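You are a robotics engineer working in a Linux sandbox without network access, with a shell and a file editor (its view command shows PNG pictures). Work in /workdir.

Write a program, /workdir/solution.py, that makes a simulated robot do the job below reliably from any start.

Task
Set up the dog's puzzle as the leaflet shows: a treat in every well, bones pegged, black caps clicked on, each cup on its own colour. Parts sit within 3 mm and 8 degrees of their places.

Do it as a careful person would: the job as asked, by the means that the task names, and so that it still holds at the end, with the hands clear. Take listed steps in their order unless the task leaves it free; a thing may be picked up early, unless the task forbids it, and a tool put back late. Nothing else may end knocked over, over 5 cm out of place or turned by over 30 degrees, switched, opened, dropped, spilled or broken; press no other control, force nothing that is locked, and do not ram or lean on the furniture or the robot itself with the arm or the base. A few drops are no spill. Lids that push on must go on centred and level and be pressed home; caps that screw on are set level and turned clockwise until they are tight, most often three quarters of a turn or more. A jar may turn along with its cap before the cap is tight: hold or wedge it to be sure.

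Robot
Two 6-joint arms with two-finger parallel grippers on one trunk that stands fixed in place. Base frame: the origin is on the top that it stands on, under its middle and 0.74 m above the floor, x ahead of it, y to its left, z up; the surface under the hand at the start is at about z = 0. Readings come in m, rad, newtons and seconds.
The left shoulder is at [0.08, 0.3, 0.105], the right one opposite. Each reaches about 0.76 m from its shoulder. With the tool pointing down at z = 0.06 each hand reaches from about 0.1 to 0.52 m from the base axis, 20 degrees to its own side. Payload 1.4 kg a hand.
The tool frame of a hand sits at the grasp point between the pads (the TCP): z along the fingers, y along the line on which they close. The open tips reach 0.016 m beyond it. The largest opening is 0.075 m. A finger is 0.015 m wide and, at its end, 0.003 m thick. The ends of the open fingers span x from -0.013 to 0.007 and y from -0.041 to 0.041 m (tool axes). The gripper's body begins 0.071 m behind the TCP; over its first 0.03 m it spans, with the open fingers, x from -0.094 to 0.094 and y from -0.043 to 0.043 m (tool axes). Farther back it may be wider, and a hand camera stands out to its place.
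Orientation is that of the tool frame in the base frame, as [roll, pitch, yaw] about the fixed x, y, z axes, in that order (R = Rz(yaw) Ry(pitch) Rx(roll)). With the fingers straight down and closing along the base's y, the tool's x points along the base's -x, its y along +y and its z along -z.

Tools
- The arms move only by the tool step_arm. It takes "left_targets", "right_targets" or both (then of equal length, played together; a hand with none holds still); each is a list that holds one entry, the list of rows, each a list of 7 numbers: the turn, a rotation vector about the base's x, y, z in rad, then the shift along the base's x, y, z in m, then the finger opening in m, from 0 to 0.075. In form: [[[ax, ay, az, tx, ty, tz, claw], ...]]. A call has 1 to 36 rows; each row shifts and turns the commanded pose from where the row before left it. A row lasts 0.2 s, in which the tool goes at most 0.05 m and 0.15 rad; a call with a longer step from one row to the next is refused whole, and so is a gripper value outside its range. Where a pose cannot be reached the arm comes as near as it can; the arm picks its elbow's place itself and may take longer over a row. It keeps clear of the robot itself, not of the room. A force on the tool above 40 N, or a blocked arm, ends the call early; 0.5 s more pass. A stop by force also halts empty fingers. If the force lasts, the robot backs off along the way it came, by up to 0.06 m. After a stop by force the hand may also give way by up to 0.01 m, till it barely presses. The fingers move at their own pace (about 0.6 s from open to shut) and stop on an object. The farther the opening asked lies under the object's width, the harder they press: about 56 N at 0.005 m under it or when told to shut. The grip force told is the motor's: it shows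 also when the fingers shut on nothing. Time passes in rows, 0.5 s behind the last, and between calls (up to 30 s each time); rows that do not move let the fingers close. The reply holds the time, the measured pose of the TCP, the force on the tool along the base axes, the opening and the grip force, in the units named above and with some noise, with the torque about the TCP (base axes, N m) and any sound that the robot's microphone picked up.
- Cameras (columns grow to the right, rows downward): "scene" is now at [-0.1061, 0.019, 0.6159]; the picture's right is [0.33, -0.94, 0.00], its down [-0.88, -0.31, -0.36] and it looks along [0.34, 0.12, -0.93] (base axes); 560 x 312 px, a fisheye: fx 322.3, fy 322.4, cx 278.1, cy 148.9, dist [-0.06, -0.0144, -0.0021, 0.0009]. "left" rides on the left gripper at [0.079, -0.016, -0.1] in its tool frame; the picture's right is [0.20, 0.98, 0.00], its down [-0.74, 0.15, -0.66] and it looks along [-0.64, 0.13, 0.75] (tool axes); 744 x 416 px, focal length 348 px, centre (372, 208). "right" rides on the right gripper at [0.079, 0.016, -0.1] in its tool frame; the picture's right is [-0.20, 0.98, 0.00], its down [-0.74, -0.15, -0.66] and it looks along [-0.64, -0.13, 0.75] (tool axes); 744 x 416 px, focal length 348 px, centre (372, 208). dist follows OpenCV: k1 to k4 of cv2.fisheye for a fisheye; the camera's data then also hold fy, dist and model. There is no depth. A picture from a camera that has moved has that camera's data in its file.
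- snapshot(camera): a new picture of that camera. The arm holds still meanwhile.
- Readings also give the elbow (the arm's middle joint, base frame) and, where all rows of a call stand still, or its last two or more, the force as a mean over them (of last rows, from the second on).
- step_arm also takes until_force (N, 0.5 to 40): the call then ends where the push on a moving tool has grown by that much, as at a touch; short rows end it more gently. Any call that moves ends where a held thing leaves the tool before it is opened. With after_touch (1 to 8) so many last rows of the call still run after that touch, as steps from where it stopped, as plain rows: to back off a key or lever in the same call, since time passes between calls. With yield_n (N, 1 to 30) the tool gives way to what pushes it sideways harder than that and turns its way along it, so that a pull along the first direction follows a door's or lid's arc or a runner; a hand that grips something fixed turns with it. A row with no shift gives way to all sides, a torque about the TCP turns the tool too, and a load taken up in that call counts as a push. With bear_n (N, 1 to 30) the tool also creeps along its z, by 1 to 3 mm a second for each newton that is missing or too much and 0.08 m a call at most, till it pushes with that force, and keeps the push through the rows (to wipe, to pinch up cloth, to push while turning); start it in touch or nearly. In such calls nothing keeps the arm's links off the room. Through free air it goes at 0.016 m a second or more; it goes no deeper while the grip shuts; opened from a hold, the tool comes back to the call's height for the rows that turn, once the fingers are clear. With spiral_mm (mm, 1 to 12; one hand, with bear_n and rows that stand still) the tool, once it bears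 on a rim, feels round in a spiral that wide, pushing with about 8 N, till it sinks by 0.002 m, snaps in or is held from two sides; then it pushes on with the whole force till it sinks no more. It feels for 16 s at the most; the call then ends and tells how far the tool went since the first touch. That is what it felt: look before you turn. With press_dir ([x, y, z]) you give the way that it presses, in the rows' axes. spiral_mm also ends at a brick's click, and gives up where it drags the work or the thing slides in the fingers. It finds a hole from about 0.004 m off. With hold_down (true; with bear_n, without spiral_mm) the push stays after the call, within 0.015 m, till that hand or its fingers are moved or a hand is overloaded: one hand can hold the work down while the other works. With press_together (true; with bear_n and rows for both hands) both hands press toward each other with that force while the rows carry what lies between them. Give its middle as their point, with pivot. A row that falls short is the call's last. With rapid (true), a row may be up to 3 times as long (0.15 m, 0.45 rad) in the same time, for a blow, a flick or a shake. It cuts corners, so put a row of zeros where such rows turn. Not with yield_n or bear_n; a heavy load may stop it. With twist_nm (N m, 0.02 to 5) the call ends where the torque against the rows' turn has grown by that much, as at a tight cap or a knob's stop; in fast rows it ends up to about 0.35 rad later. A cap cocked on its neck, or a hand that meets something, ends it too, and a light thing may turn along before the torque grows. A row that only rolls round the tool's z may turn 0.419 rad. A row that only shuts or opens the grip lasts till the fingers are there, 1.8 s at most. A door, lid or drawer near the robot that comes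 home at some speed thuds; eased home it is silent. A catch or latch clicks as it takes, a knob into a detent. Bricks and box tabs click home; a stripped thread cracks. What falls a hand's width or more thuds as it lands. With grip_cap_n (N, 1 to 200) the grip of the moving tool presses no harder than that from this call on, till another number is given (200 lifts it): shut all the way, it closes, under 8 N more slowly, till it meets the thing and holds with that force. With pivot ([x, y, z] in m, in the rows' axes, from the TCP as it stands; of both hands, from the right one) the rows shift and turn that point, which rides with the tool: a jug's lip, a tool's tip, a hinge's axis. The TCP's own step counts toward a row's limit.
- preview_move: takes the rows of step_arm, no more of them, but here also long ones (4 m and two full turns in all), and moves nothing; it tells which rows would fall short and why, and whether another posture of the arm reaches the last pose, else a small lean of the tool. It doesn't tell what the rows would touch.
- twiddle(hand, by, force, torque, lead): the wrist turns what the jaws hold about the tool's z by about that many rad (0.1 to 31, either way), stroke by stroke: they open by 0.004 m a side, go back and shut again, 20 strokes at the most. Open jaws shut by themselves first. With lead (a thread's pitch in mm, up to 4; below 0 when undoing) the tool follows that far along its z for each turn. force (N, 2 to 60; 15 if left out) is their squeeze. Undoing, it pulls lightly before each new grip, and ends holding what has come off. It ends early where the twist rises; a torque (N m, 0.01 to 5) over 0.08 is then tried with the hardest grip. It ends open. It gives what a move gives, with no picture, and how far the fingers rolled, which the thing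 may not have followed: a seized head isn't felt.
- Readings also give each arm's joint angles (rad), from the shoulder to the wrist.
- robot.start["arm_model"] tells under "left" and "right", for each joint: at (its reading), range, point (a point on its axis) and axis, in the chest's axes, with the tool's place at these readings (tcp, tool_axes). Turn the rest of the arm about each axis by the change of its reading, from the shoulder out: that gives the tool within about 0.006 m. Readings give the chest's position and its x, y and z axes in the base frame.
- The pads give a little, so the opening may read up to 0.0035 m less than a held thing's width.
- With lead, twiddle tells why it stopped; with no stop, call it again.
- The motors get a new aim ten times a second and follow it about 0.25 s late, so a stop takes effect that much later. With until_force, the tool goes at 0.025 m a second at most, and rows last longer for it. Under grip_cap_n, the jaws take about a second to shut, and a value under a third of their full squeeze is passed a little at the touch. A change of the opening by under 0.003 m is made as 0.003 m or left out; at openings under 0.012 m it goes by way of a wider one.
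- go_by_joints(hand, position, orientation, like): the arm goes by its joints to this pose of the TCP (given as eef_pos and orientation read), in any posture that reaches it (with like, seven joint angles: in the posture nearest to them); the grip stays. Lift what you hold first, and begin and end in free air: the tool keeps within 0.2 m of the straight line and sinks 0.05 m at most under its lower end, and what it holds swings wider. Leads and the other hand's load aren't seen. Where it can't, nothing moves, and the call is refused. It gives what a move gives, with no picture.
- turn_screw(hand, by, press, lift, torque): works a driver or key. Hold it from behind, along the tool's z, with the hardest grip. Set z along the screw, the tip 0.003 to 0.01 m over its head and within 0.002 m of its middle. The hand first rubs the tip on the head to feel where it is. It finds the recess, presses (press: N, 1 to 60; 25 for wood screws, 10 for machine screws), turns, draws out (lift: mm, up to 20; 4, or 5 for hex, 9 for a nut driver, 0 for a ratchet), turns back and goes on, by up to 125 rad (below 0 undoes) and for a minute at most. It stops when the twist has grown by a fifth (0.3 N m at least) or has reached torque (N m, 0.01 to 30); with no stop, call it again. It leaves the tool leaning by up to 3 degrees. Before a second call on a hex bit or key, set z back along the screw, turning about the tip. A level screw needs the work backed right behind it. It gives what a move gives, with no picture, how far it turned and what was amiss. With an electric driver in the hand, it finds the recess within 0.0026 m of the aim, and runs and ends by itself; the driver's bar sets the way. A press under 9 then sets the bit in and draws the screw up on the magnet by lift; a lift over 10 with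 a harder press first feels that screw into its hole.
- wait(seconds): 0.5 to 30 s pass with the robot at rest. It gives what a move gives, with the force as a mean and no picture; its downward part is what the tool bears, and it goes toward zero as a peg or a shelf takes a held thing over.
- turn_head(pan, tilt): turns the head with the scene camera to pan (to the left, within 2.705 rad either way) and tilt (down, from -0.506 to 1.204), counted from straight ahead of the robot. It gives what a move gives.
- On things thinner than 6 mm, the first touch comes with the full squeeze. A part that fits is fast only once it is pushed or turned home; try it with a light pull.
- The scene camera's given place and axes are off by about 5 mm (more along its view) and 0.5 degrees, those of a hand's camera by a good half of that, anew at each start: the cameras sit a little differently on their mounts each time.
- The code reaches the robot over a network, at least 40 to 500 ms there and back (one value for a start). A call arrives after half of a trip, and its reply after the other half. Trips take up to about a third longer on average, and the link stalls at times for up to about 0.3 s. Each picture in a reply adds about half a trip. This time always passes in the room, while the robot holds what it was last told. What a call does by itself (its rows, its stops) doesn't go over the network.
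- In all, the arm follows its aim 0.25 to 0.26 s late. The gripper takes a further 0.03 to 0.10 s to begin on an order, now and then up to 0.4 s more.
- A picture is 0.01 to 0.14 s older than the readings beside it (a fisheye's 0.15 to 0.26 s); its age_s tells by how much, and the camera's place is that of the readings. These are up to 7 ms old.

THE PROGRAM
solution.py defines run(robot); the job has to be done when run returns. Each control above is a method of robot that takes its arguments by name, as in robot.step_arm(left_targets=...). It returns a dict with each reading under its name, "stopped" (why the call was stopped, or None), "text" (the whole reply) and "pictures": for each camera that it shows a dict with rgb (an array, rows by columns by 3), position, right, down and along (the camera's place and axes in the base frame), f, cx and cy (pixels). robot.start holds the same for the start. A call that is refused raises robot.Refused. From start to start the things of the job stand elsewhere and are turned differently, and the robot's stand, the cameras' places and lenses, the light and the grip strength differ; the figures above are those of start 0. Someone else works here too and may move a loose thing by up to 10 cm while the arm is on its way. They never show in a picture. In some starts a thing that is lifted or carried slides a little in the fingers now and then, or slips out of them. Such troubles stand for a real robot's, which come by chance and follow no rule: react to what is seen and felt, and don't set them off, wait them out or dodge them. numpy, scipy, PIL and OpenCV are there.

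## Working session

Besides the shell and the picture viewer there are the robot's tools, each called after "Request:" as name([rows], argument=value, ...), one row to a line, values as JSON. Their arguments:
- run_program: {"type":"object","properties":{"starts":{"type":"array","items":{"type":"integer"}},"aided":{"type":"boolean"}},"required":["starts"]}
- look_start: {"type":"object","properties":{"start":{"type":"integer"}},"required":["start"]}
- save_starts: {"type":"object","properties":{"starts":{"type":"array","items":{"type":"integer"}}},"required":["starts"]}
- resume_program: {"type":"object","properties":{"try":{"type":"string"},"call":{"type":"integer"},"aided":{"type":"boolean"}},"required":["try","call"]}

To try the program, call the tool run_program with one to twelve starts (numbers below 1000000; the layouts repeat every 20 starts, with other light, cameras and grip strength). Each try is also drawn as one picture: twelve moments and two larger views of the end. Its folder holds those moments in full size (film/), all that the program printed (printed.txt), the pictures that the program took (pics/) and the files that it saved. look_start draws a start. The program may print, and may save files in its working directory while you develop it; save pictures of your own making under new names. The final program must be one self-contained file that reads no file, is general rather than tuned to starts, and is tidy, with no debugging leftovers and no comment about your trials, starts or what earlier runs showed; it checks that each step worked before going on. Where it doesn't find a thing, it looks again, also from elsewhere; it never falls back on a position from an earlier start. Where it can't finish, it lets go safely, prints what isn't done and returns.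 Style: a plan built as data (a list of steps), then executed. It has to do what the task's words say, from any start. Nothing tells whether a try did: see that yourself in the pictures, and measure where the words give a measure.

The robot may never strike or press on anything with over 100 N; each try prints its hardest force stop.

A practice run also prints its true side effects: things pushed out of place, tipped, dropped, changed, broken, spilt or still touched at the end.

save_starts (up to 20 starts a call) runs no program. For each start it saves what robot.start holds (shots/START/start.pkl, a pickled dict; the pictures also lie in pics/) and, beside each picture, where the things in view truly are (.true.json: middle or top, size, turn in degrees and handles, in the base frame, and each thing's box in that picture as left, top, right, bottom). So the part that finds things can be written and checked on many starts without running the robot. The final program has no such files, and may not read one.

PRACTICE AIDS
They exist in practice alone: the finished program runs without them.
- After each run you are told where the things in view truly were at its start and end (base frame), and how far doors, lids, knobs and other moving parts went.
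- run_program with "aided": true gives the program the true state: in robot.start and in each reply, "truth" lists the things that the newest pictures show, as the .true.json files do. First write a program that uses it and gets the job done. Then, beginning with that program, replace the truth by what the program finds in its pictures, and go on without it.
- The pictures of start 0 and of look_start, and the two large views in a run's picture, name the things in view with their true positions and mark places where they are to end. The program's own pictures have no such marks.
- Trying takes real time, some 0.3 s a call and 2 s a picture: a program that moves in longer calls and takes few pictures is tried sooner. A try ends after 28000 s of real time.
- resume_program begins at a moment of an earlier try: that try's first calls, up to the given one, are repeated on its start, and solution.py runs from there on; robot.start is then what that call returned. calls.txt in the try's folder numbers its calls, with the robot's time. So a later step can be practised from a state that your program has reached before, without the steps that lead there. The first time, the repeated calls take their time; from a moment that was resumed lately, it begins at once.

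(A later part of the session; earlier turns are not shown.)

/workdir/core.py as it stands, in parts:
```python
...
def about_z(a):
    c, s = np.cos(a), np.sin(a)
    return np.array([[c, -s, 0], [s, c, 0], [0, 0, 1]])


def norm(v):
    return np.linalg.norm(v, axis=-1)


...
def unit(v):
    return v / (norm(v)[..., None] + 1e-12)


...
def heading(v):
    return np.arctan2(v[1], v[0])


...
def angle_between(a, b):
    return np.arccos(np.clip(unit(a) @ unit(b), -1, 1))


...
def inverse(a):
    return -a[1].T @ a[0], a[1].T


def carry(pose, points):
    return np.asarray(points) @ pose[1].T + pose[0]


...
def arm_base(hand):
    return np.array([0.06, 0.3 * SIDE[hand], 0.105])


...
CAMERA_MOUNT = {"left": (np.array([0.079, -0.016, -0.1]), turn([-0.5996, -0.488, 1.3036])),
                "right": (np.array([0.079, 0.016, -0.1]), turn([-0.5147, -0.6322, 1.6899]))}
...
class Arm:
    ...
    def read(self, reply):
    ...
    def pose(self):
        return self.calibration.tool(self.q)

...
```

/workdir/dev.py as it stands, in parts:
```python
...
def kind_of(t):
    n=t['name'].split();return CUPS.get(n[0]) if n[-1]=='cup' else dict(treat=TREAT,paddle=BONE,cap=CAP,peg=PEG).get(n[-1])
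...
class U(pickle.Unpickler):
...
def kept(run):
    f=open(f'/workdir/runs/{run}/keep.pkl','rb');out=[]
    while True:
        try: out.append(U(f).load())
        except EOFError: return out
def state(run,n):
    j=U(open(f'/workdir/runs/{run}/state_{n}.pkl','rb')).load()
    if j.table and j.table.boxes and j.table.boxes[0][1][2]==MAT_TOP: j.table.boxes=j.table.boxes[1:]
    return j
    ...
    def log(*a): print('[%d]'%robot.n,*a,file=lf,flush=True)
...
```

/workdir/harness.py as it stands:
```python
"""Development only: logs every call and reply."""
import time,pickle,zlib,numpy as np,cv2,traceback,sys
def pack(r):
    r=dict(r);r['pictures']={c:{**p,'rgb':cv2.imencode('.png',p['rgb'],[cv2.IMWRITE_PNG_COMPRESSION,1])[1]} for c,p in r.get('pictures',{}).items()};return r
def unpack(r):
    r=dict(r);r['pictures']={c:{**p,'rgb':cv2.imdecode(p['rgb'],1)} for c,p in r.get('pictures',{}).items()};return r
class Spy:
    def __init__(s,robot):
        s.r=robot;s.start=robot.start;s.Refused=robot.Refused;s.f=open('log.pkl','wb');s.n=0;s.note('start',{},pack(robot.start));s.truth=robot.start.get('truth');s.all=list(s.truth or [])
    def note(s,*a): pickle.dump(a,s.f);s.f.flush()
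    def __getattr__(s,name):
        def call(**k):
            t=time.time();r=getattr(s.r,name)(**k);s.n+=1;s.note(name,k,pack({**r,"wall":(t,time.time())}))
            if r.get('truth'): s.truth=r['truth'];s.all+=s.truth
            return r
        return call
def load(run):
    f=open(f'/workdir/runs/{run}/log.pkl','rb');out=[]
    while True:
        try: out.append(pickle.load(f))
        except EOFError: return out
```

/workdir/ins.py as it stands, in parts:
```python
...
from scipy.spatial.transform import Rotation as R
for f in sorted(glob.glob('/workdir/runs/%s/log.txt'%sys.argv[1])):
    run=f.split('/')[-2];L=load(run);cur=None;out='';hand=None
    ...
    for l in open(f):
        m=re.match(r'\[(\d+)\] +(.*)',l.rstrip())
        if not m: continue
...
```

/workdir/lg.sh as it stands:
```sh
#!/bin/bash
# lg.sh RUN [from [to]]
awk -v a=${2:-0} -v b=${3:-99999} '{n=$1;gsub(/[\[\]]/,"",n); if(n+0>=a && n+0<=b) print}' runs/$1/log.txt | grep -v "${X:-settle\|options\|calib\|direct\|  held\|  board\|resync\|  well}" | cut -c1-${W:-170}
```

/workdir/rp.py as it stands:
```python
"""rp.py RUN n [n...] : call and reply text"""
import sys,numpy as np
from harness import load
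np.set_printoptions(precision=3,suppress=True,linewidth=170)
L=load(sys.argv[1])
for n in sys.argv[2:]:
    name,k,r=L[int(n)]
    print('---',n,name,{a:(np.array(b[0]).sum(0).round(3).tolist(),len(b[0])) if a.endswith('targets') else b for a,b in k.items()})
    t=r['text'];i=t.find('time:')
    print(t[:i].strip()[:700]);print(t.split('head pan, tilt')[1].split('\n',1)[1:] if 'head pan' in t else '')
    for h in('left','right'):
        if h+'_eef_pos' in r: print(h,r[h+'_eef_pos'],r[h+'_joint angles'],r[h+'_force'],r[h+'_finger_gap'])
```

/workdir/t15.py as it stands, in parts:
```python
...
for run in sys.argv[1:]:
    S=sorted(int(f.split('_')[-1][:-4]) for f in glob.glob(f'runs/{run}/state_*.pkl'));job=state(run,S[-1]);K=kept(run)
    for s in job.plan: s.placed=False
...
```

```bash
cd /workdir; cat > t24.py <<'E'
"""t24.py glob kind: true miss of the held part at the last look before each insertion, and how it went"""
from dev import *
import glob,re
for f in sorted(glob.glob('/workdir/runs/%s/log.txt'%sys.argv[1])):
    run=f.split('/')[-2];K=kept(run);lines=open(f).read().split('\n')
    S=sorted(int(x.split('_')[-1][:-4]) for x in glob.glob(f'runs/{run}/state_*.pkl'));job=state(run,S[0])
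    b=job.board[0];B=(np.array([.306 if b[0]>.28 else .256,min((-.03,.27,-.23,-.28,.02,.07,-.08),key=lambda y:abs(y-b[1])),.039]),np.eye(3))
    cur=None;first=False
    for i,l in enumerate(lines):
        m=re.match(r'\[(\d+)\] +(.*)',l)
        if not m: continue
        n,t=int(m[1]),m[2]
        if t.startswith('=='): cur=[s for s in job.plan if s.name==t[3:].split(' cpu')[0]][0]
        elif t.startswith('take'): hand=t.split()[1];grasp=t.split()[3]
        elif t.startswith('miss'): first=True;nl=n;miss=t[5:]
        elif t.startswith('short') and first and sys.argv[2] in cur.name:
            first=False;k=[k for k in K if k[0]=='held' and k[1]==nl][0];p=k[3][0];T=[x for x in k[4] if kind_of(x) is p.kind]
            if not T: continue
            x=min(T,key=lambda x:norm(p.pose[0]-x['centre']));v=k[2];bd=[q for q in K if q[0]=='board' and q[1]==nl][0][3][0][1]
            e=np.array(x['centre'])-carry(B,cur.seat);est=carry(inverse(bd),p.pose[0])-cur.seat
            then=[y for y in lines[i:i+4] if 'then' in y][:1];a=np.array(then[0][then[0].rindex('[')+1:-1].split(),float) if then else np.zeros(3)
            eye=v.pose[0]-p.pose[0]
            print(run[4:],n,cur.name[:6],hand[0],grasp,'true',(e*1000).round(),'t%d'%x['tilt'],'est',(est*1000).round(1),'m'+miss,'eye az %d el %d'%(np.degrees(heading(eye)),np.degrees(np.arcsin(unit(eye)[2]))),'then',a,'FAIL'*int(a[2]>4.5))
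E
python3 t24.py '021_*' cup
```

```text
start21 383 purple l 38 true [ 0. -1.  9.] t1 est [-0.4 -0.4 10.3] m0.7 eye az 126 el 44 then [ 2.1 -4.4  4.4] 
start21 393 purple l 38 true [0. 1. 4.] t4 est [-0.5  1.6  6. ] m0.6 eye az 125 el 35 then [-0.2  1.5  1.2] 
start21 415 yellow l 37 true [0. 0. 9.] t1 est [-0.2  0.1  9.8] m0.3 eye az 127 el 47 then [ 0.3 -1.3  0.3] 
start21 434 red cu l 38 true [ 1. -0.  9.] t1 est [ 0.6 -0.1  9.9] m0.6 eye az 127 el 43 then [ 2.6 -3.3  7. ] FAIL
start21 446 red cu l 38 true [ 1. -1. 10.] t5 est [ 0.4 -0.2 11.1] m0.5 eye az 127 el 41 then [-0.6  0.8  1.4] 
start21 466 green  l 38 true [-1.  0. 10.] t2 est [-0.9 -0.2  9.6] m0.9 eye az 142 el 41 then [-0.7 -1.2 -0.2] 
start25 398 purple l 38 true [-1.  1.  8.] t7 est [-1.1  1.5  8.4] m0.3 eye az 129 el 41 then [-0.4  0.9 -0.3] 
start25 416 yellow l 38 true [0. 0. 9.] t2 est [ 0.   0.4 10.6] m0.5 eye az 130 el 41 then [ 1.8 -3.   7.3] FAIL
start25 424 yellow l 38 true [ 1. -1.  8.] t3 est [-0.  -0.2  9.6] m0.1 eye az 128 el 39 then [ 0.3 -0.6  2. ] 
start25 448 red cu l 36 true [ 0. -0. 11.] t2 est [ 0.3 -0.3 11.1] m0.5 eye az 131 el 51 then [ 0.7 -0.9  0.2] 
start25 470 green  l 36 true [-1.  1. 12.] t1 est [-0.1 -0.3 10.1] m0.2 eye az 147 el 52 then [ 0.6 -1.1 -1.5] 
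start26 444 purple l 39 true [-1. -0. 11.] t1 est [ 0.2 -0.2  9.8] m0.2 eye az 160 el 38 then [ 0.9 -0.4 -0.8] 
start26 465 yellow l 36 true [ 0. -1. 10.] t2 est [-0.2 -0.8 10.5] m0.6 eye az 175 el 49 then [-0.2 -0.9  0.8] 
start26 485 red cu l 36 true [-1. -0. 10.] t1 est [-0.4 -0.4 10.3] m0.7 eye az -169 el 48 then [0.7 0.  0.5] 
start26 502 green  l 36 true [ 0.  0. 10.] t2 est [ 0.2  0.4 10.1] m0.4 eye az -138 el 50 then [0.3 0.4 0.3] 
start29 396 purple l 38 true [1. 0. 9.] t2 est [ 0.5  0.3 10.5] m0.7 eye az 126 el 40 then [0.3 0.4 1.3] 
start29 419 yellow l 37 true [0. 0. 9.] t3 est [-0.5 -0.3  9.5] m0.7 eye az 127 el 45 then [-0.5 -0.5  0.2] 
start29 441 red cu l 37 true [ 0. -0.  9.] t1 est [ 0.1  0.5 10.6] m0.5 eye az 128 el 46 then [0.2 0.2 1.1] 
start29 462 green  l 38 true [1. 0. 9.] t2 est [ 0.4  0.4 10.2] m0.7 eye az 142 el 41 then [ 1.9 -1.2  9.1] FAIL
start29 474 green  l 38 true [ 0.  0. 11.] t2 est [-0.5  0.2 11.7] m0.2 eye az 142 el 39 then [-0.2 -1.   0.3] 
start30 403 purple r 39 true [ 1.  0. 10.] t1 est [ 0.1  1.  11.4] m1.0 eye az 139 el 40 then [-0.   0.8  1.9] 
start30 423 yellow r 37 true [0. 1. 9.] t2 est [0.2 1.  9.9] m1.0 eye az -175 el 46 then [-0.3  1.   1.2] 
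start30 448 red cu r 38 true [ 0. -1. 10.] t1 est [-0.4 -0.7 10.3] m0.9 eye az -160 el 43 then [0.4 0.1 0.6] 
start30 468 green  r 38 true [ 0.  1. 11.] t1 est [-0.2  0.5 11.2] m0.5 eye az -144 el 42 then [-0.   0.6  0.6] 
start31 403 purple r 37 true [ 0.  1. 11.] t2 est [-0.2  0.7 11.7] m0.7 eye az 155 el 44 then [-0.7  1.2  1.3] 
start31 423 yellow r 37 true [1. 0. 9.] t1 est [ 0.8 -0.3 10.4] m0.8 eye az 170 el 46 then [-0.4 -0.5  1.5] 
start31 445 red cu l 40 true [0. 0. 8.] t2 est [0.5 0.1 8.1] m0.7 eye az 113 el 32 then [-0.1  0.7  0.3] 
start31 470 green  r 37 true [ 0.  0. 10.] t2 est [ 0.2 -0.  10.8] m0.2 eye az -159 el 45 then [ 0.3 -0.2  0.6] 
start33 452 purple r 38 true [-0.  0. 11.] t2 est [-0.2 -0.1 11.2] m0.1 eye az -173 el 41 then [0.1 0.  1.4] 
start33 471 yellow r 36 true [-0.  0. 10.] t2 est [ 0.3 -0.5 10.4] m0.7 eye az 124 el 49 then [ 2.  -1.5  8.1] FAIL
start33 480 yellow r 36 true [-0.  0.  9.] t1 est [0.3 0.4 9.8] m0.4 eye az 125 el 47 then [0.4 0.6 3. ] 
start33 507 red cu l 41 true [-0.  0. 11.] t1 est [-0.4  0.5 11.4] m0.6 eye az 110 el 29 then [-0.4  0.9  0.9] 
start33 529 green  r 37 true [-0.  0. 10.] t1 est [-0.2 -0.4 10.6] m0.5 eye az -157 el 45 then [ 0.3 -0.6  0.9] 
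start34 397 purple l 36 true [ 1. -0.  8.] t1 est [0.7 0.5 8.7] m1.0 eye az 113 el 50 then [ 0.3 -0.1  0.1] 
start34 427 yellow r 38 true [1. 0. 9.] t2 est [ 0.3 -0.1 10.2] m0.4 eye az -127 el 41 then [2.2 3.7 7.3] FAIL
start34 436 yellow r 38 true [1. 1. 9.] t2 est [ 0.3  0.3 10.5] m0.8 eye az -127 el 37 then [3.7 6.2 6.6] FAIL
start34 448 yellow r 38 true [-0.  1.  9.] t0 est [-0.2 -0.1  9.9] m0.3 eye az -126 el 27 then [3.1 5.8 8.2] FAIL
start34 457 yellow r 38 true [1. 1. 8.] t1 est [0.7 0.3 9.6] m0.8 eye az -126 el 23 then [3.5 5.7 8.5] FAIL
start34 494 yellow r 36 true [-0.  0. 10.] t1 est [0.3 0.3 9.8] m0.4 eye az -128 el 50 then [ 1.1  0.8 -0.1] 
start34 522 red cu l 36 true [-0. -0.  9.] t2 est [ 0.3  0.4 10.1] m0.5 eye az 130 el 50 then [ 2.6 -4.1  7. ] FAIL
start34 532 red cu l 36 true [ 1. -0.  7.] t1 est [0.  0.4 8.9] m0.8 eye az 129 el 44 then [0.1 0.  1.2] 
start34 552 green  l 36 true [-0. -1.  9.] t1 est [-0.4 -0.3 10.5] m0.4 eye az 129 el 50 then [ 2.3 -4.5  6.1] FAIL
start34 559 green  l 36 true [ 1. -1. 11.] t4 est [ 0.  -0.2 11.4] m0.4 eye az 129 el 46 then [-0.5 -0.9  1.7] 
start35 403 purple r 38 true [-0.  0. 10.] t1 est [ 0.5  0.1 10.4] m0.6 eye az 112 el 41 then [ 0.9 -0.1  0.1] 
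start35 423 yellow r 38 true [-0.  0. 10.] t1 est [-0.3  0.3 10.4] m0.5 eye az 126 el 42 then [-0.3  0.3  0.8] 
start35 447 red cu r 37 true [-0.  0. 10.] t2 est [-0.2 -0.2 10.5] m0.4 eye az 156 el 47 then [ 0.1 -0.2  1.7] 
start35 468 green  r 36 true [-0.  0. 11.] t2 est [ 0.3 -0.1 10.8] m0.5 eye az -144 el 50 then [1.9 1.3 8.3] FAIL
start35 475 green  r 36 true [-0.  0. 11.] t1 est [ 0.6  0.  10.7] m0.5 eye az -143 el 49 then [2.6 1.8 7.6] FAIL
start35 482 green  r 36 true [-0.  1. 10.] t2 est [0.5 0.4 9.9] m0.6 eye az -143 el 47 then [2.6 2.2 7.4] FAIL
start35 494 green  r 36 true [-0.  0. 11.] t2 est [ 0.4  0.3 10.8] m0.4 eye az -143 el 44 then [2.7 3.  7. ] FAIL
start35 527 green  r 35 true [-0.  0. 11.] t2 est [ 0.3 -0.2 10.7] m0.5 eye az -143 el 55 then [ 0.5 -0.   1.8] 
start38 460 purple l 37 true [ 0. -0.  9.] t1 est [-0.7  0.5 10.4] m0.8 eye az 128 el 45 then [ 2.7 -4.8  6.6] FAIL
start38 469 purple l 37 true [ 1. -1.  9.] t5 est [0.4 0.5 9.9] m0.7 eye az 127 el 42 then [0.4 0.2 2.1] 
start38 488 yellow l 36 true [ 0. -0. 11.] t1 est [-0.5 -0.4 11.2] m0.6 eye az 144 el 50 then [-0.5 -1.3 -0. ] 
start38 512 red cu l 37 true [ 1. -0. 10.] t2 est [ 0.5  0.3 10.7] m0.7 eye az 143 el 44 then [ 4.1 -3.   6.8] FAIL
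start38 526 red cu l 37 true [ 2. -1.  9.] t5 est [ 0.9  0.  11. ] m0.8 eye az 143 el 43 then [0.7 0.  3.3] 
start38 544 green  l 37 true [0. 0. 9.] t1 est [-0.3  0.1  9.6] m0.4 eye az 158 el 46 then [ 0.3 -0.3  1.3] 
start39 355 purple l 41 true [ 0. -1. 11.] t0 est [ 0.5 -1.3 10.4] m1.6 eye az 127 el 29 then [ 0.5 -1.  -0.8] 
start39 381 yellow l 37 true [ 1.  0. 10.] t2 est [ 0.9 -0.2 10.6] m1.0 eye az 131 el 45 then [0.4 0.9 0.4] 
start39 406 red cu l 33 true [1. 1. 6.] t1 est [1.1 1.4 5.3] m0.9 eye az -131 el 66 then [ 2.5  0.9 -1.2] 
start39 427 green  l 37 true [1. 0. 9.] t1 est [ 0.4  0.7 10.5] m0.7 eye az 132 el 45 then [0.3 0.1 0.5] 
```

```bash
cd /workdir; cat > t25.py <<'E'
"""outward offset at line-up versus outcome of the first push"""
from dev import *
from harness import load
import glob,re
rows=[]
for f in sorted(glob.glob('/workdir/runs/02[01]_*/log.txt')):
    run=f.split('/')[-2];K=kept(run);lines=open(f).read().split('\n')
    S=sorted(int(x.split('_')[-1][:-4]) for x in glob.glob(f'runs/{run}/state_*.pkl'));job=state(run,S[0]);cur=None;first=False
    for i,l in enumerate(lines):
        m=re.match(r'\[(\d+)\] +(.*)',l)
        if not m: continue
        n,t=int(m[1]),m[2]
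        if t.startswith('=='): cur=[s for s in job.plan if s.name==t[3:].split(' cpu')[0]][0]
        elif t.startswith('take'): hand=t.split()[1]
        elif t.startswith('miss'): first=True;nl=n
        elif t.startswith('short') and first:
            first=False;vec=lambda y:np.array(y[y.rindex('[')+1:-1].split(),float)
            then=[y for y in lines[i:i+4] if 'then' in y][:1]
            if not then: continue
            k=[k for k in K if k[0]=='held' and k[1]==nl][0];lean=np.degrees(angle_between(-(k[2].pose[1]@CAMERA_MOUNT[hand][1].T)[:,2],Z))
            p=carry(job.board,cur.seat)-arm_base(hand);o=about_z(heading(p));a,b=vec(l)@o,vec(then[0])@o
            rows.append((cur.kind.name.split()[-1],run[4:],n,hand[0],norm(p[:2]),lean,*a,*b))
pickle.dump(rows,open('/tmp/rows.pkl','wb'))
for kind,lim in (('cup',4.5),('cap',7),('peg',14),('bone',30)):
    R=[r for r in rows if r[0]==kind];F=[r for r in R if r[-1]>lim];G=[r for r in R if r[-1]<=lim]
    print(kind,len(F),'of',len(R))
    for nm,Q in (('ok',G),('fail',F)):
        if Q: A=np.array([r[4:] for r in Q]);A[:,0]*=1000;print('  ',nm,'mean',A.mean(0),'sd',A.std(0))
E
python3 t25.py; export X="settle\|options\|calib\|direct\|resync\|  well\|truth\|board"; ./lg.sh 021_start38 268 304 | cut -c1-120
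```

```text
cup 17 of 71
   ok mean [302.2  12.9  -0.1   0.1  10.2   0.3   0.    0.8] sd [116.9   6.7   0.7   0.6   1.3   0.9   0.7   1.1]
   fail mean [271.8  13.5   0.2  -0.1  10.3   4.4  -0.2   7.4] sd [77.1  8.2  0.5  0.4  0.4  1.5  0.6  0.8]
cap 1 of 37
   ok mean [341.4   7.3   0.2   0.1  13.9  -0.3   0.2  -0.7] sd [61.3  5.2  0.5  0.4  0.7  0.5  0.4  0.5]
   fail mean [358.7  60.6   0.5  -0.2  14.1   0.3   2.1   7.5] sd [0. 0. 0. 0. 0. 0. 0. 0.]
peg 5 of 40
   ok mean [323.4  11.    0.1   0.1  21.7   1.5  -0.4  -0.5] sd [79.9  9.2  0.5  0.6  0.6  0.9  0.9  3.9]
   fail mean [293.7   5.3   0.    0.4  20.9   0.1   0.5  16.6] sd [71.8  2.2  0.3  0.3  0.1  0.9  0.2  0.5]
bone 4 of 45
   ok mean [357.9  11.6  -0.   -0.1  39.   -0.3   0.    2.6] sd [73.2  6.2  0.4  0.4  0.6  0.7  0.4  6.6]
   fail mean [303.4   4.5   0.4  -0.3  39.    2.2  -0.2  37.2] sd [71.9  2.5  0.3  0.6  0.2  0.8  0.8  0.1]
[269]   held 0.45 [-0.1 -0.1  0.1] [-0.1  0.1 -0. ]
[269]   miss 0.9
[269]    short [ 0.9 -0.8 38.9]
[270]    bear 4.0 {} [2.4 1.9 6.2] []
[270]    then  [ 2.6  0.4 37. ]
[270]    short [ 2.6  0.4 37. ]
[271]    bear: the right arm stopped: stopped in row 16 (right hand): it sank and bears again, or is held from two sides
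[271]    bear 8.0 {'spiral_mm': 4} [-0.6 -0.2  2.9] ['stopped in row 16 (right hand): it sank and bears again, or is hel
[271]    then  [ 2.   0.8 25.5]
[271]    short [ 2.   0.8 25.5]
[272]    bear 7.0 {} [1.7 2.4 7.5] []
[272]    then  [ 1.7  1.  24.9]
[275]   held 0.21 [ 1.3 -0.2 -0.8] [-0.6 10.6  4.9]
[275]   miss 1.3
[277]   held 0.19 [ 0.9 -0.1 -0.4] [-1.7 10.2  3.8]
[277]   miss 0.2
[277]    short [-0.2  0.1 39.2]
[278]    bear 4.0 {} [3.7 3.8 5.2] []
[278]    then  [ 1.   1.2 26. ]
[278]    short [ 1.   1.2 26. ]
[279]    bear 7.0 {} [2.7 2.7 7. ] []
[279]    then  [ 0.9  0.9 25.4]
[283]   held 0.15 [-0.5 -0.2  0.2] [1.1 3.1 5. ]
[283]   miss 0.6
[287]   held 0.15 [-0.4 -0.3  0.3] [0.7 2.8 4.5]
[287]   miss 0.9
[287]    short [-0.2  0.9 39.6]
[288]    bear 4.0 {} [3.  2.7 4.6] []
[288]    then  [ 1.   1.2 26.3]
[288]    short [ 1.   1.2 26.3]
[289]    bear 7.0 {} [0.5 1.8 8.2] []
[289]    then  [ 0.9  1.2 25.4]
[293]   held 0.15 [-0.4 -0.2  0.1] [1.3 3.  4.9]
[293]   miss 0.8
[298]   held 0.15 [-0.4 -0.2  0.3] [0.6 1.9 4.3]
[298]   miss 0.5
[298]    short [-0.1 -0.4 39.5]
[299]    bear 4.0 {} [3.4 2.2 5.6] []
[299]    then  [ 1.4  0.8 26. ]
[299]    short [ 1.4  0.8 26. ]
[300]    bear 7.0 {} [1.9 2.9 7. ] []
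[300]    then  [ 1.   0.6 25.3]
[303] !! bone 2: the bone doesn't go in
```

```bash
cd /workdir; export X="options\|calib\|direct\|  well\|truth"; ./lg.sh 021_start33 500 520 | cut -c1-150; echo; ./lg.sh 021_start34 255 275 | cut -c1-150;  python3 rp.py 021_start34 259 | cut -c1-400 | tail -8; echo; export X="settle\|options\|calib\|direct\|  well"; ./lg.sh 021_start26 295 325 | cut -c1-150
```

```text
[500]    settle [ 0.8 -1.5  3.6] [-0.1 -0.   0.2]
[502]   board 0.63 99 [ 0.6  0.4 -0.1] [ 0.1  0.2 -0.1]
[502]   held 0.35 [-0.3 -0.1 -0. ] [-0.2  0.3  0.4]
[502]   miss 1.2
[503]    settle [ 0.6 -0.9  5.4] [-0.6 -0.2 -0. ]
[504]    settle [ 0.3 -0.9  3.9] [-0.3 -0.2  0.1]
[505]    settle [ 0.1 -1.4 -3.3] [ 0.2 -0.  -0. ]
[507]   board 0.64 98 [ 0.9  0.7 -0.6] [0.2 0.1 0.1]
[507]   held 0.40 [ 0.2 -0.1 -0.1] [0.4 0.1 0.5]
[507]   miss 0.6
[507]    short [-0.3  0.6 11.4]
[508]    bear 3.0 {} [ 1.2 -5.6  5.7] []
[508]    then  [-0.4  0.9  0.9]
[511]    resync short -25.7 [ -8.6 -12.4 -44.8  -6.4 -15.5 -11.2   6.8  42.3  13.   43.   15.3  11.7]
[512]   board 0.63 71 [ 0.1  3.2 -4.1] [ 0.3  0.  -0. ]
[512]   seated red cup 0.54 118 [-0.5  0.8  1.2] [0.3 0.4 1.5]
[512] !! red cup: a pose is out of the left arm's reach
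[516]  board again 0.60 [-0.1  0.   0. ] [-0. -0. -0.]
[516] == red cup cpu 176
[518]   board 0.68 202 [-0.2  1.1 -0.4] [0.2 0.1 0.1]
[518]   seated red cup 0.53 170 [-0.   0.4  0.3] [-0.   0.4  1.4]
[518] == green cup cpu 177
[518]   way 0.06 after 2 [('r', 37, [201, -175])]
[520]   seen green cup 0.50 [ 418.4 -163.4   30.5] tilt 1 moved [-0.4  0.2  0.5]
[520]   way -0.14 after 87 [('r', 37, [201, -175])]
[520]   take right grasp 37 cost -0.14 q [0.4 0.4 1.4 1.1 1.7 0.4]

[257]   seen cap 0.83 [  52.9 -155.1    9.1] tilt 0 moved [ 2.3 -4.4  0.1]
[257]   way 1.53 after 16 [('l', 39, [305, 90])]
[257]   take left grasp 39 cost 1.53 q [ 1.6  0.5  1.4  0.8  1.5 -0.2]
[259] !! cap 1: the left arm stopped: out of reach
[262]    resync short -0.7 [ -5.2 -22.8 -12.5 -23.2 -11.4 -13.9  10.5  15.7  22.6  18.7  11.1  13. ]
[266]  board again 0.82 [-0.1  0.1  0.1] [-0. -0.  0.]
[266] == cap 1 cpu 66
[266]   way 2.09 after 18 [('l', 37, [305, 90])]
[269]   seen cap 0.82 [  54.5 -155.3    9.1] tilt 0 moved [ 1.9 -4.6  0.1]
[269]   way 4.83 after 18 [('l', 30, [305, 90])]
[269]   way 3.79 after 14 [('l', 42, [239, -160]), ('r', 38, [305, 90])]
[271]   seen cap 0.79 [  53.3 -155.6    9.1] tilt 0 moved [-1.1 -0.3 -0.1]
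[271]   way 4.47 after 18 [('l', 40, [305, 90])]
[271]   way 3.54 after 13 [('l', 42, [239, -160]), ('r', 38, [305, 90])]
[271]   take left grasp 42 cost 1.65 q [ 1.5  0.3  1.8  0.4  1.3 -0.3]
[273]    settle [-0.3 -0.2 -0.5] [0.2 0.  0.3]
[274]   grip gap 23.0 in hand [-0.1 -0.2 14.8] 36.5
--- 259 step_arm {'left_targets': ([0.001, -0.002, -0.0, -0.001, -0.005, -0.025, 0.35], 10)}

[]
left [0.044, -0.1576, 0.0392] [1.585, 0.546, 0.0, 1.478, 0.712, 1.484, -0.113] [0.2, 0.0, 0.9] 0.0351
right [-0.239, -0.5734, 0.2475] [-2.4, 0.351, 0.0, 0.934, 1.358, 1.574, -0.005] [0.8, 0.5, -0.8] 0.0347

[297]    resync short 2.7 [-11.4 -18.9 -16.2 -12.9 -13.4 -13.5  11.1  18.    9.2  18.1  17.7  14.1]
[298]   board 0.86 51 [-1.  -0.  -0.2] [ 0.1 -0.1 -0.1]
[298]   seated cap 1 0.84 76 [-1.  -0.4  0.8] [-0.   0.  -0.4]
[298]     truth-found [ 8.1  1.4 -0.8] tilt 0
[299] == cap 2 cpu 67
[299]   way 1.08 after 9 [('l', 31, [352, 201])]
[301]     truth-found [278.3 296.   63.8] tilt 0
[301]   seen cap 0.58 [79.7 42.   9.2] tilt 1 moved [6.8 1.3 0.2]
[301]   way 0.16 after 7 [('l', 31, [352, 201])]
[301]   take left grasp 31 cost 0.16 q [ 1.1 -0.1  2.3  0.9  1.2  1.6]
[305]   grip gap 22.7 in hand [-2.9  1.1 13.7] 33.7
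[307]     truth-found [278.2 296.   21.9] tilt 0
[307]   held 0.89 [ 1.   0.1 -1.4] [0.8 7.4 0.5]
[309]   board 0.88 156 [-0.4 -0.1  0.7] [-0.   0.3  0. ]
[309]   held 0.71 [ 0.2 -0.1 -0.3] [ 0.7 -0.   0.3]
[309]   seated bone 2 0.73 279 [0.5 0.4 2.2] [0.6 0.2 0.1]
[309]     truth-found [ 5.8  0.6 -2.7] tilt 0 yaw -0.2
[309]   miss 2.4
[312]   board 0.88 152 [ 0.1 -1.   0.2] [-0.1  0.2 -0.1]
[312]   held 0.83 [-1.8 -0.1 -0.6] [  0.4 -25.4   0.3]
[312]   seated bone 2 0.71 343 [0.4 1.  1.8] [-0.1  0.  -0. ]
[312]     truth-found [ 5.5  0.9 -1.9] tilt 0 yaw 0.0
[312] !! cap 2: the cap has swung in the fingers
[314]     truth-found [-83.8 141.6  11. ] tilt 0
[314]   held 0.62 [ 0.4  0.  -0.5] [-0.4 -0.4 -0.8]
[322]  board again 0.67 [-0.  -0.2  0. ] [-0. -0. -0.]
[322] == cap 2 cpu 75
[322]   way 0.01 after 2 [('l', 36, [352, 201])]
[324]     truth-found [ 6.8  0.2 -0.1] tilt 0
[324]   seen cap 0.70 [439.2 201.8  18.1] tilt 0 moved [11.5  7.1  0.1]
[324]   way -0.61 after 156 [('l', 35, [352, 201])]
```

```bash
cd /workdir; export X="options\|calib\|direct\|  well"; ./lg.sh 021_start26 309 312 | cut -c1-150;  python3 rp.py 021_start26 308 310 311 | cut -c1-200 | grep left; FULL=1 python3 kv.py 021_start26 held 305 314
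```

```text
[309]   board 0.88 156 [-0.4 -0.1  0.7] [-0.   0.3  0. ]
[309]   held 0.71 [ 0.2 -0.1 -0.3] [ 0.7 -0.   0.3]
[309]   seated bone 2 0.73 279 [0.5 0.4 2.2] [0.6 0.2 0.1]
[309]     truth-found [ 5.8  0.6 -2.7] tilt 0 yaw -0.2
[309]   miss 2.4
[310]    settle [-0.1 -0.9  0.3] [-0.  -0.2  0. ]
[311]    settle [0.2 0.5 0.3] [-0.  -0.2  0.3]
[312]   board 0.88 152 [ 0.1 -1.   0.2] [-0.1  0.2 -0.1]
[312]   held 0.83 [-1.8 -0.1 -0.6] [  0.4 -25.4   0.3]
[312]   seated bone 2 0.71 343 [0.4 1.  1.8] [-0.1  0.  -0. ]
[312]     truth-found [ 5.5  0.9 -1.9] tilt 0 yaw 0.0
[312] !! cap 2: the cap has swung in the fingers
--- 308 step_arm {'left_targets': ([0.398, -0.267, -2.01, 0.275, 0.158, 0.046, 0.0], 33)}
left [0.3583, 0.1953, 0.1107] [0.634, 0.269, 0.0, 1.676, 1.297, 1.895, -1.196] [-0.1, -1.0, -1.3] 0.0227
--- 310 step_arm {'left_targets': ([-0.135, 0.011, 0.001, 0.001, 0.001, -0.007, 0.0], 8)}
left [0.3575, 0.1975, 0.1035] [0.576, 0.199, 0.0, 1.742, 1.216, 1.784, -1.264] [0.0, -1.1, -0.1] 0.0227
--- 311 step_arm {'left_targets': ([0.0, 0.002, -0.003, -0.0, -0.0, -0.0, 0.0], 7)}
left [0.3572, 0.1961, 0.1035] [0.581, 0.199, 0.0, 1.742, 1.216, 1.784, -1.264] [-0.2, -0.5, 0.1] 0.0227
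```

View /workdir/v/b.png

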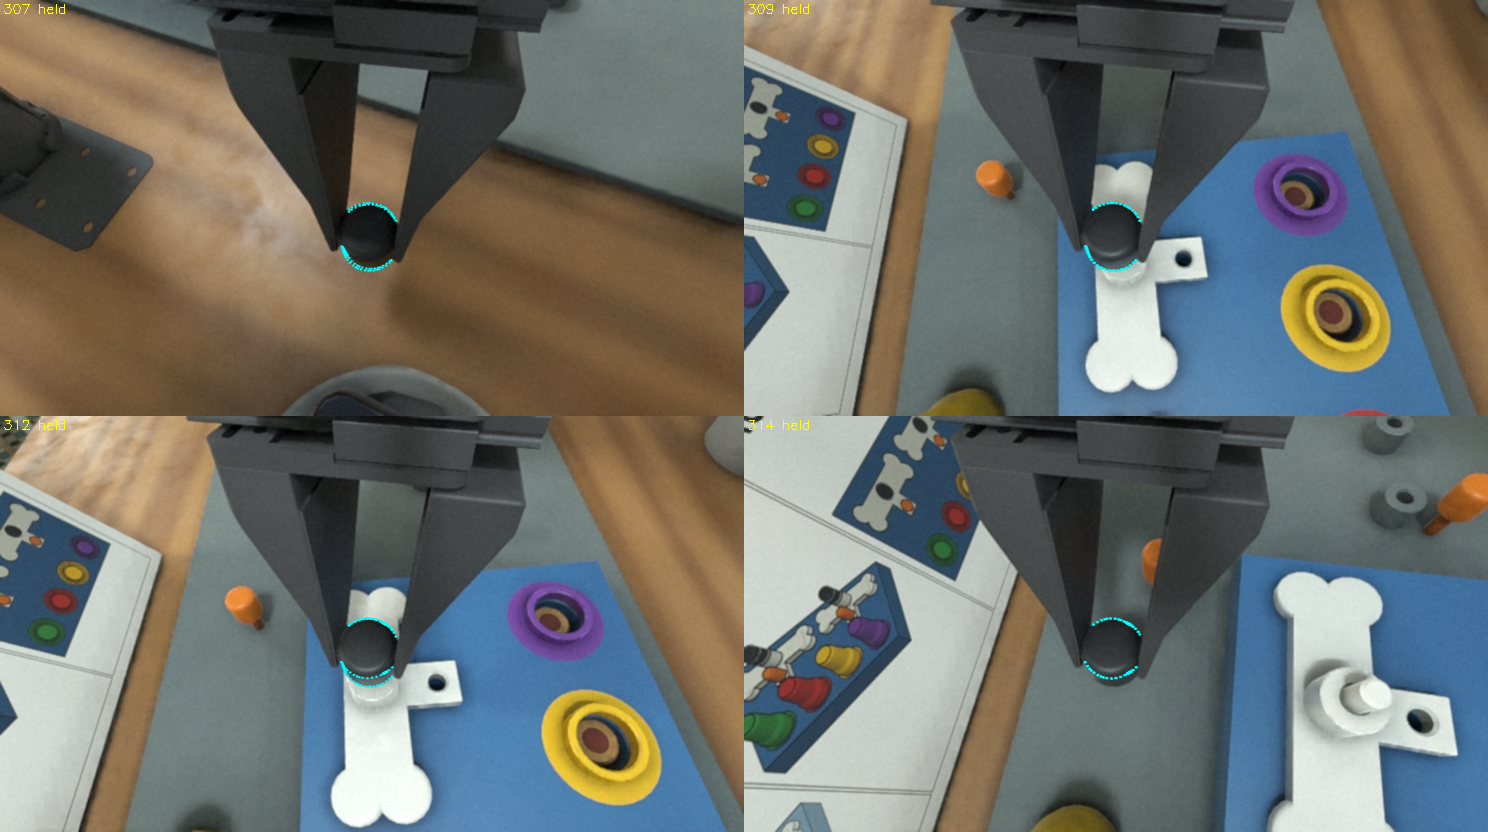

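```bash
cd /workdir; ls; wc -l src/*; cat build.sh; cat dev.py; cat t22.py
```

```text
X.pkl
__pycache__
bd.py
bfit.py
build.sh
bund.py
cam.py
ck.py
core.py
cp.py
cp2.py
cr.py
cr2.py
crop.py
dev.py
dim2.py
dims.py
ds.py
ed.py
err.py
err2.py
ev.py
ev2.py
ev3.py
ffit.py
g1.py
harness.py
hb.py
hc.py
hs.py
ins.py
jd.py
k0.py
k1.py
kin.py
kv.py
kv2.py
kv3.py
lay.py
lay2.py
lg.sh
lk.py
mont.py
nb.py
pics
pr.py
pr2.py
rm.py
rp.py
runs
selfm.py
shots
show.py
sl.py
solution.py
src
start0
surv.py
surv2.py
sv.py
sv2.py
t.py
t10.py
t11.py
t12.py
t13.py
t14.py
t15.py
t16.py
t17.py
t18.py
t19.py
t2.py
t20.py
t21.py
t22.py
t23.py
t24.py
t25.py
t3.py
t4.py
t5.py
t6.py
t7.py
t8.py
t9.py
tab.py
tm.py
v
wr.py
x_close.py
x_full.py
x_gather.py
x_probe.py
x_survey.py
   195 src/a_geometry.py
   333 src/b_vision.py
   145 src/bb_shapes.py
   238 src/c_arm.py
   424 src/d_survey.py
    89 src/e_room.py
   258 src/f_moves.py
   650 src/g_job.py
  2332 total
#!/bin/bash
cd /workdir; cat $(LC_ALL=C ls src/*.py) > core.py
"""Development only."""
import sys,os,pickle,time,json,traceback
import core
from core import *
from harness import Spy
np.set_printoptions(precision=1,suppress=True,linewidth=170)
KINDS={k.name:k for k in KIT}
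def kind_of(t):
    n=t['name'].split();return CUPS.get(n[0]) if n[-1]=='cup' else dict(treat=TREAT,paddle=BONE,cap=CAP,peg=PEG).get(n[-1])
class P(pickle.Pickler):
    def persistent_id(s,o):
        if isinstance(o,Kind): return 'k'+o.name
        if isinstance(o,Shape): return 's'+[k for k in KIT if k.shape is o][0].name
        if isinstance(o,Spy): return 'robot'
        if callable(o) and getattr(o,'__name__','')=='outline': return 'outline'
class U(pickle.Unpickler):
    robot=None
    def persistent_load(s,i):
        return KINDS[i[1:]] if i[0]=='k' else KINDS[i[1:]].shape if i[0]=='s' else s.robot if i=='robot' else board_outline(['green','red','yellow','purple'])
def packed(v):
    v=copy(v);v.rgb=cv2.imencode('.png',np.uint8(v.rgb+.5),[cv2.IMWRITE_PNG_COMPRESSION,1])[1];v.hsv=None;v.hidden=cv2.imencode('.png',v.hidden)[1];return v
def unpacked(v):
    v=copy(v);v.rgb=np.float32(cv2.imdecode(v.rgb,1));v.hsv=to_hsv(v.rgb);v.hidden=cv2.imdecode(v.hidden,0);return v
def kept(run):
    f=open(f'/workdir/runs/{run}/keep.pkl','rb');out=[]
    while True:
        try: out.append(U(f).load())
        except EOFError: return out
def state(run,n):
    j=U(open(f'/workdir/runs/{run}/state_{n}.pkl','rb')).load()
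    if j.table and j.table.boxes and j.table.boxes[0][1][2]==MAT_TOP: j.table.boxes=j.table.boxes[1:]
    return j
def run(robot,resume=None,only=None,main=None,LIMIT=2700):
    T0=time.time()
    robot=Spy(robot);lf=open('log.txt','w');kf=open('keep.pkl','wb')
    def log(*a): print('[%d]'%robot.n,*a,file=lf,flush=True)
    def keep(tag,view,things,job):
        if time.time()-T0>LIMIT: print('dev time limit');raise SystemExit
        if tag=='step':
            log('==',view.name,'cpu %d'%time.process_time());P(open(f'state_{robot.n}.pkl','wb')).dump(job);return
        P(kf).dump((tag,robot.n,packed(view),[copy(t) for t in things],robot.truth,job.board));kf.flush()
        if tag in('inspect','held','after') and robot.truth:
            p=things[0];T=[t for t in robot.truth if kind_of(t) is p.kind]
            if T:
                c=carry(p.pose,-X*.01*(p.kind is BONE));t=min(T,key=lambda t:norm(c-t['centre']))
                log('    truth-found',(np.array(t['centre'])-c)*1000,'tilt',t['tilt'],*(['yaw %.1f'%np.degrees(wrap(np.radians(t['yaw']+90)-heading(p.pose[1][:,0])))] if p.kind is BONE else []))
    core.log=log;core.keep=keep;core.print=lambda *a:(print(*a),log('!!',*a))
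    if resume:
        u=U(open(f'/workdir/runs/{resume[0]}/state_{resume[1]}.pkl','rb'));u.robot=robot;job=u.load();robot.n=resume[1]
    else: job=Job(robot)
    if only:
        mp=core.make_plan
        if job.plan: only(job.plan)
        core.make_plan=lambda c:only(mp(c))
    try: (main or Job.run)(job)
    except SystemExit: pass
    finally: log('end cpu %d'%time.process_time());print('calls',robot.n,'cpu',int(time.process_time()),'MB',__import__('resource').getrusage(0).ru_maxrss//1024)
from dev import *
import glob
for r in sorted(glob.glob('runs/02[01]_*')+glob.glob('runs/01[89]_*')):
    r=r[5:];S=sorted(int(f.split('_')[-1][:-4]) for f in glob.glob(f'runs/{r}/state_*.pkl'))
    if not S: continue
    j=state(r,S[0]);m=j.table.mat;print(r,carry(inverse(j.board),m[0][0])[:2]*1000,m[1][:2]*1000,'%.1f'%np.degrees(heading(m[0][1][:,0])-heading(j.board[1][:,0])),len(j.table.boxes),len(j.table.columns))
```

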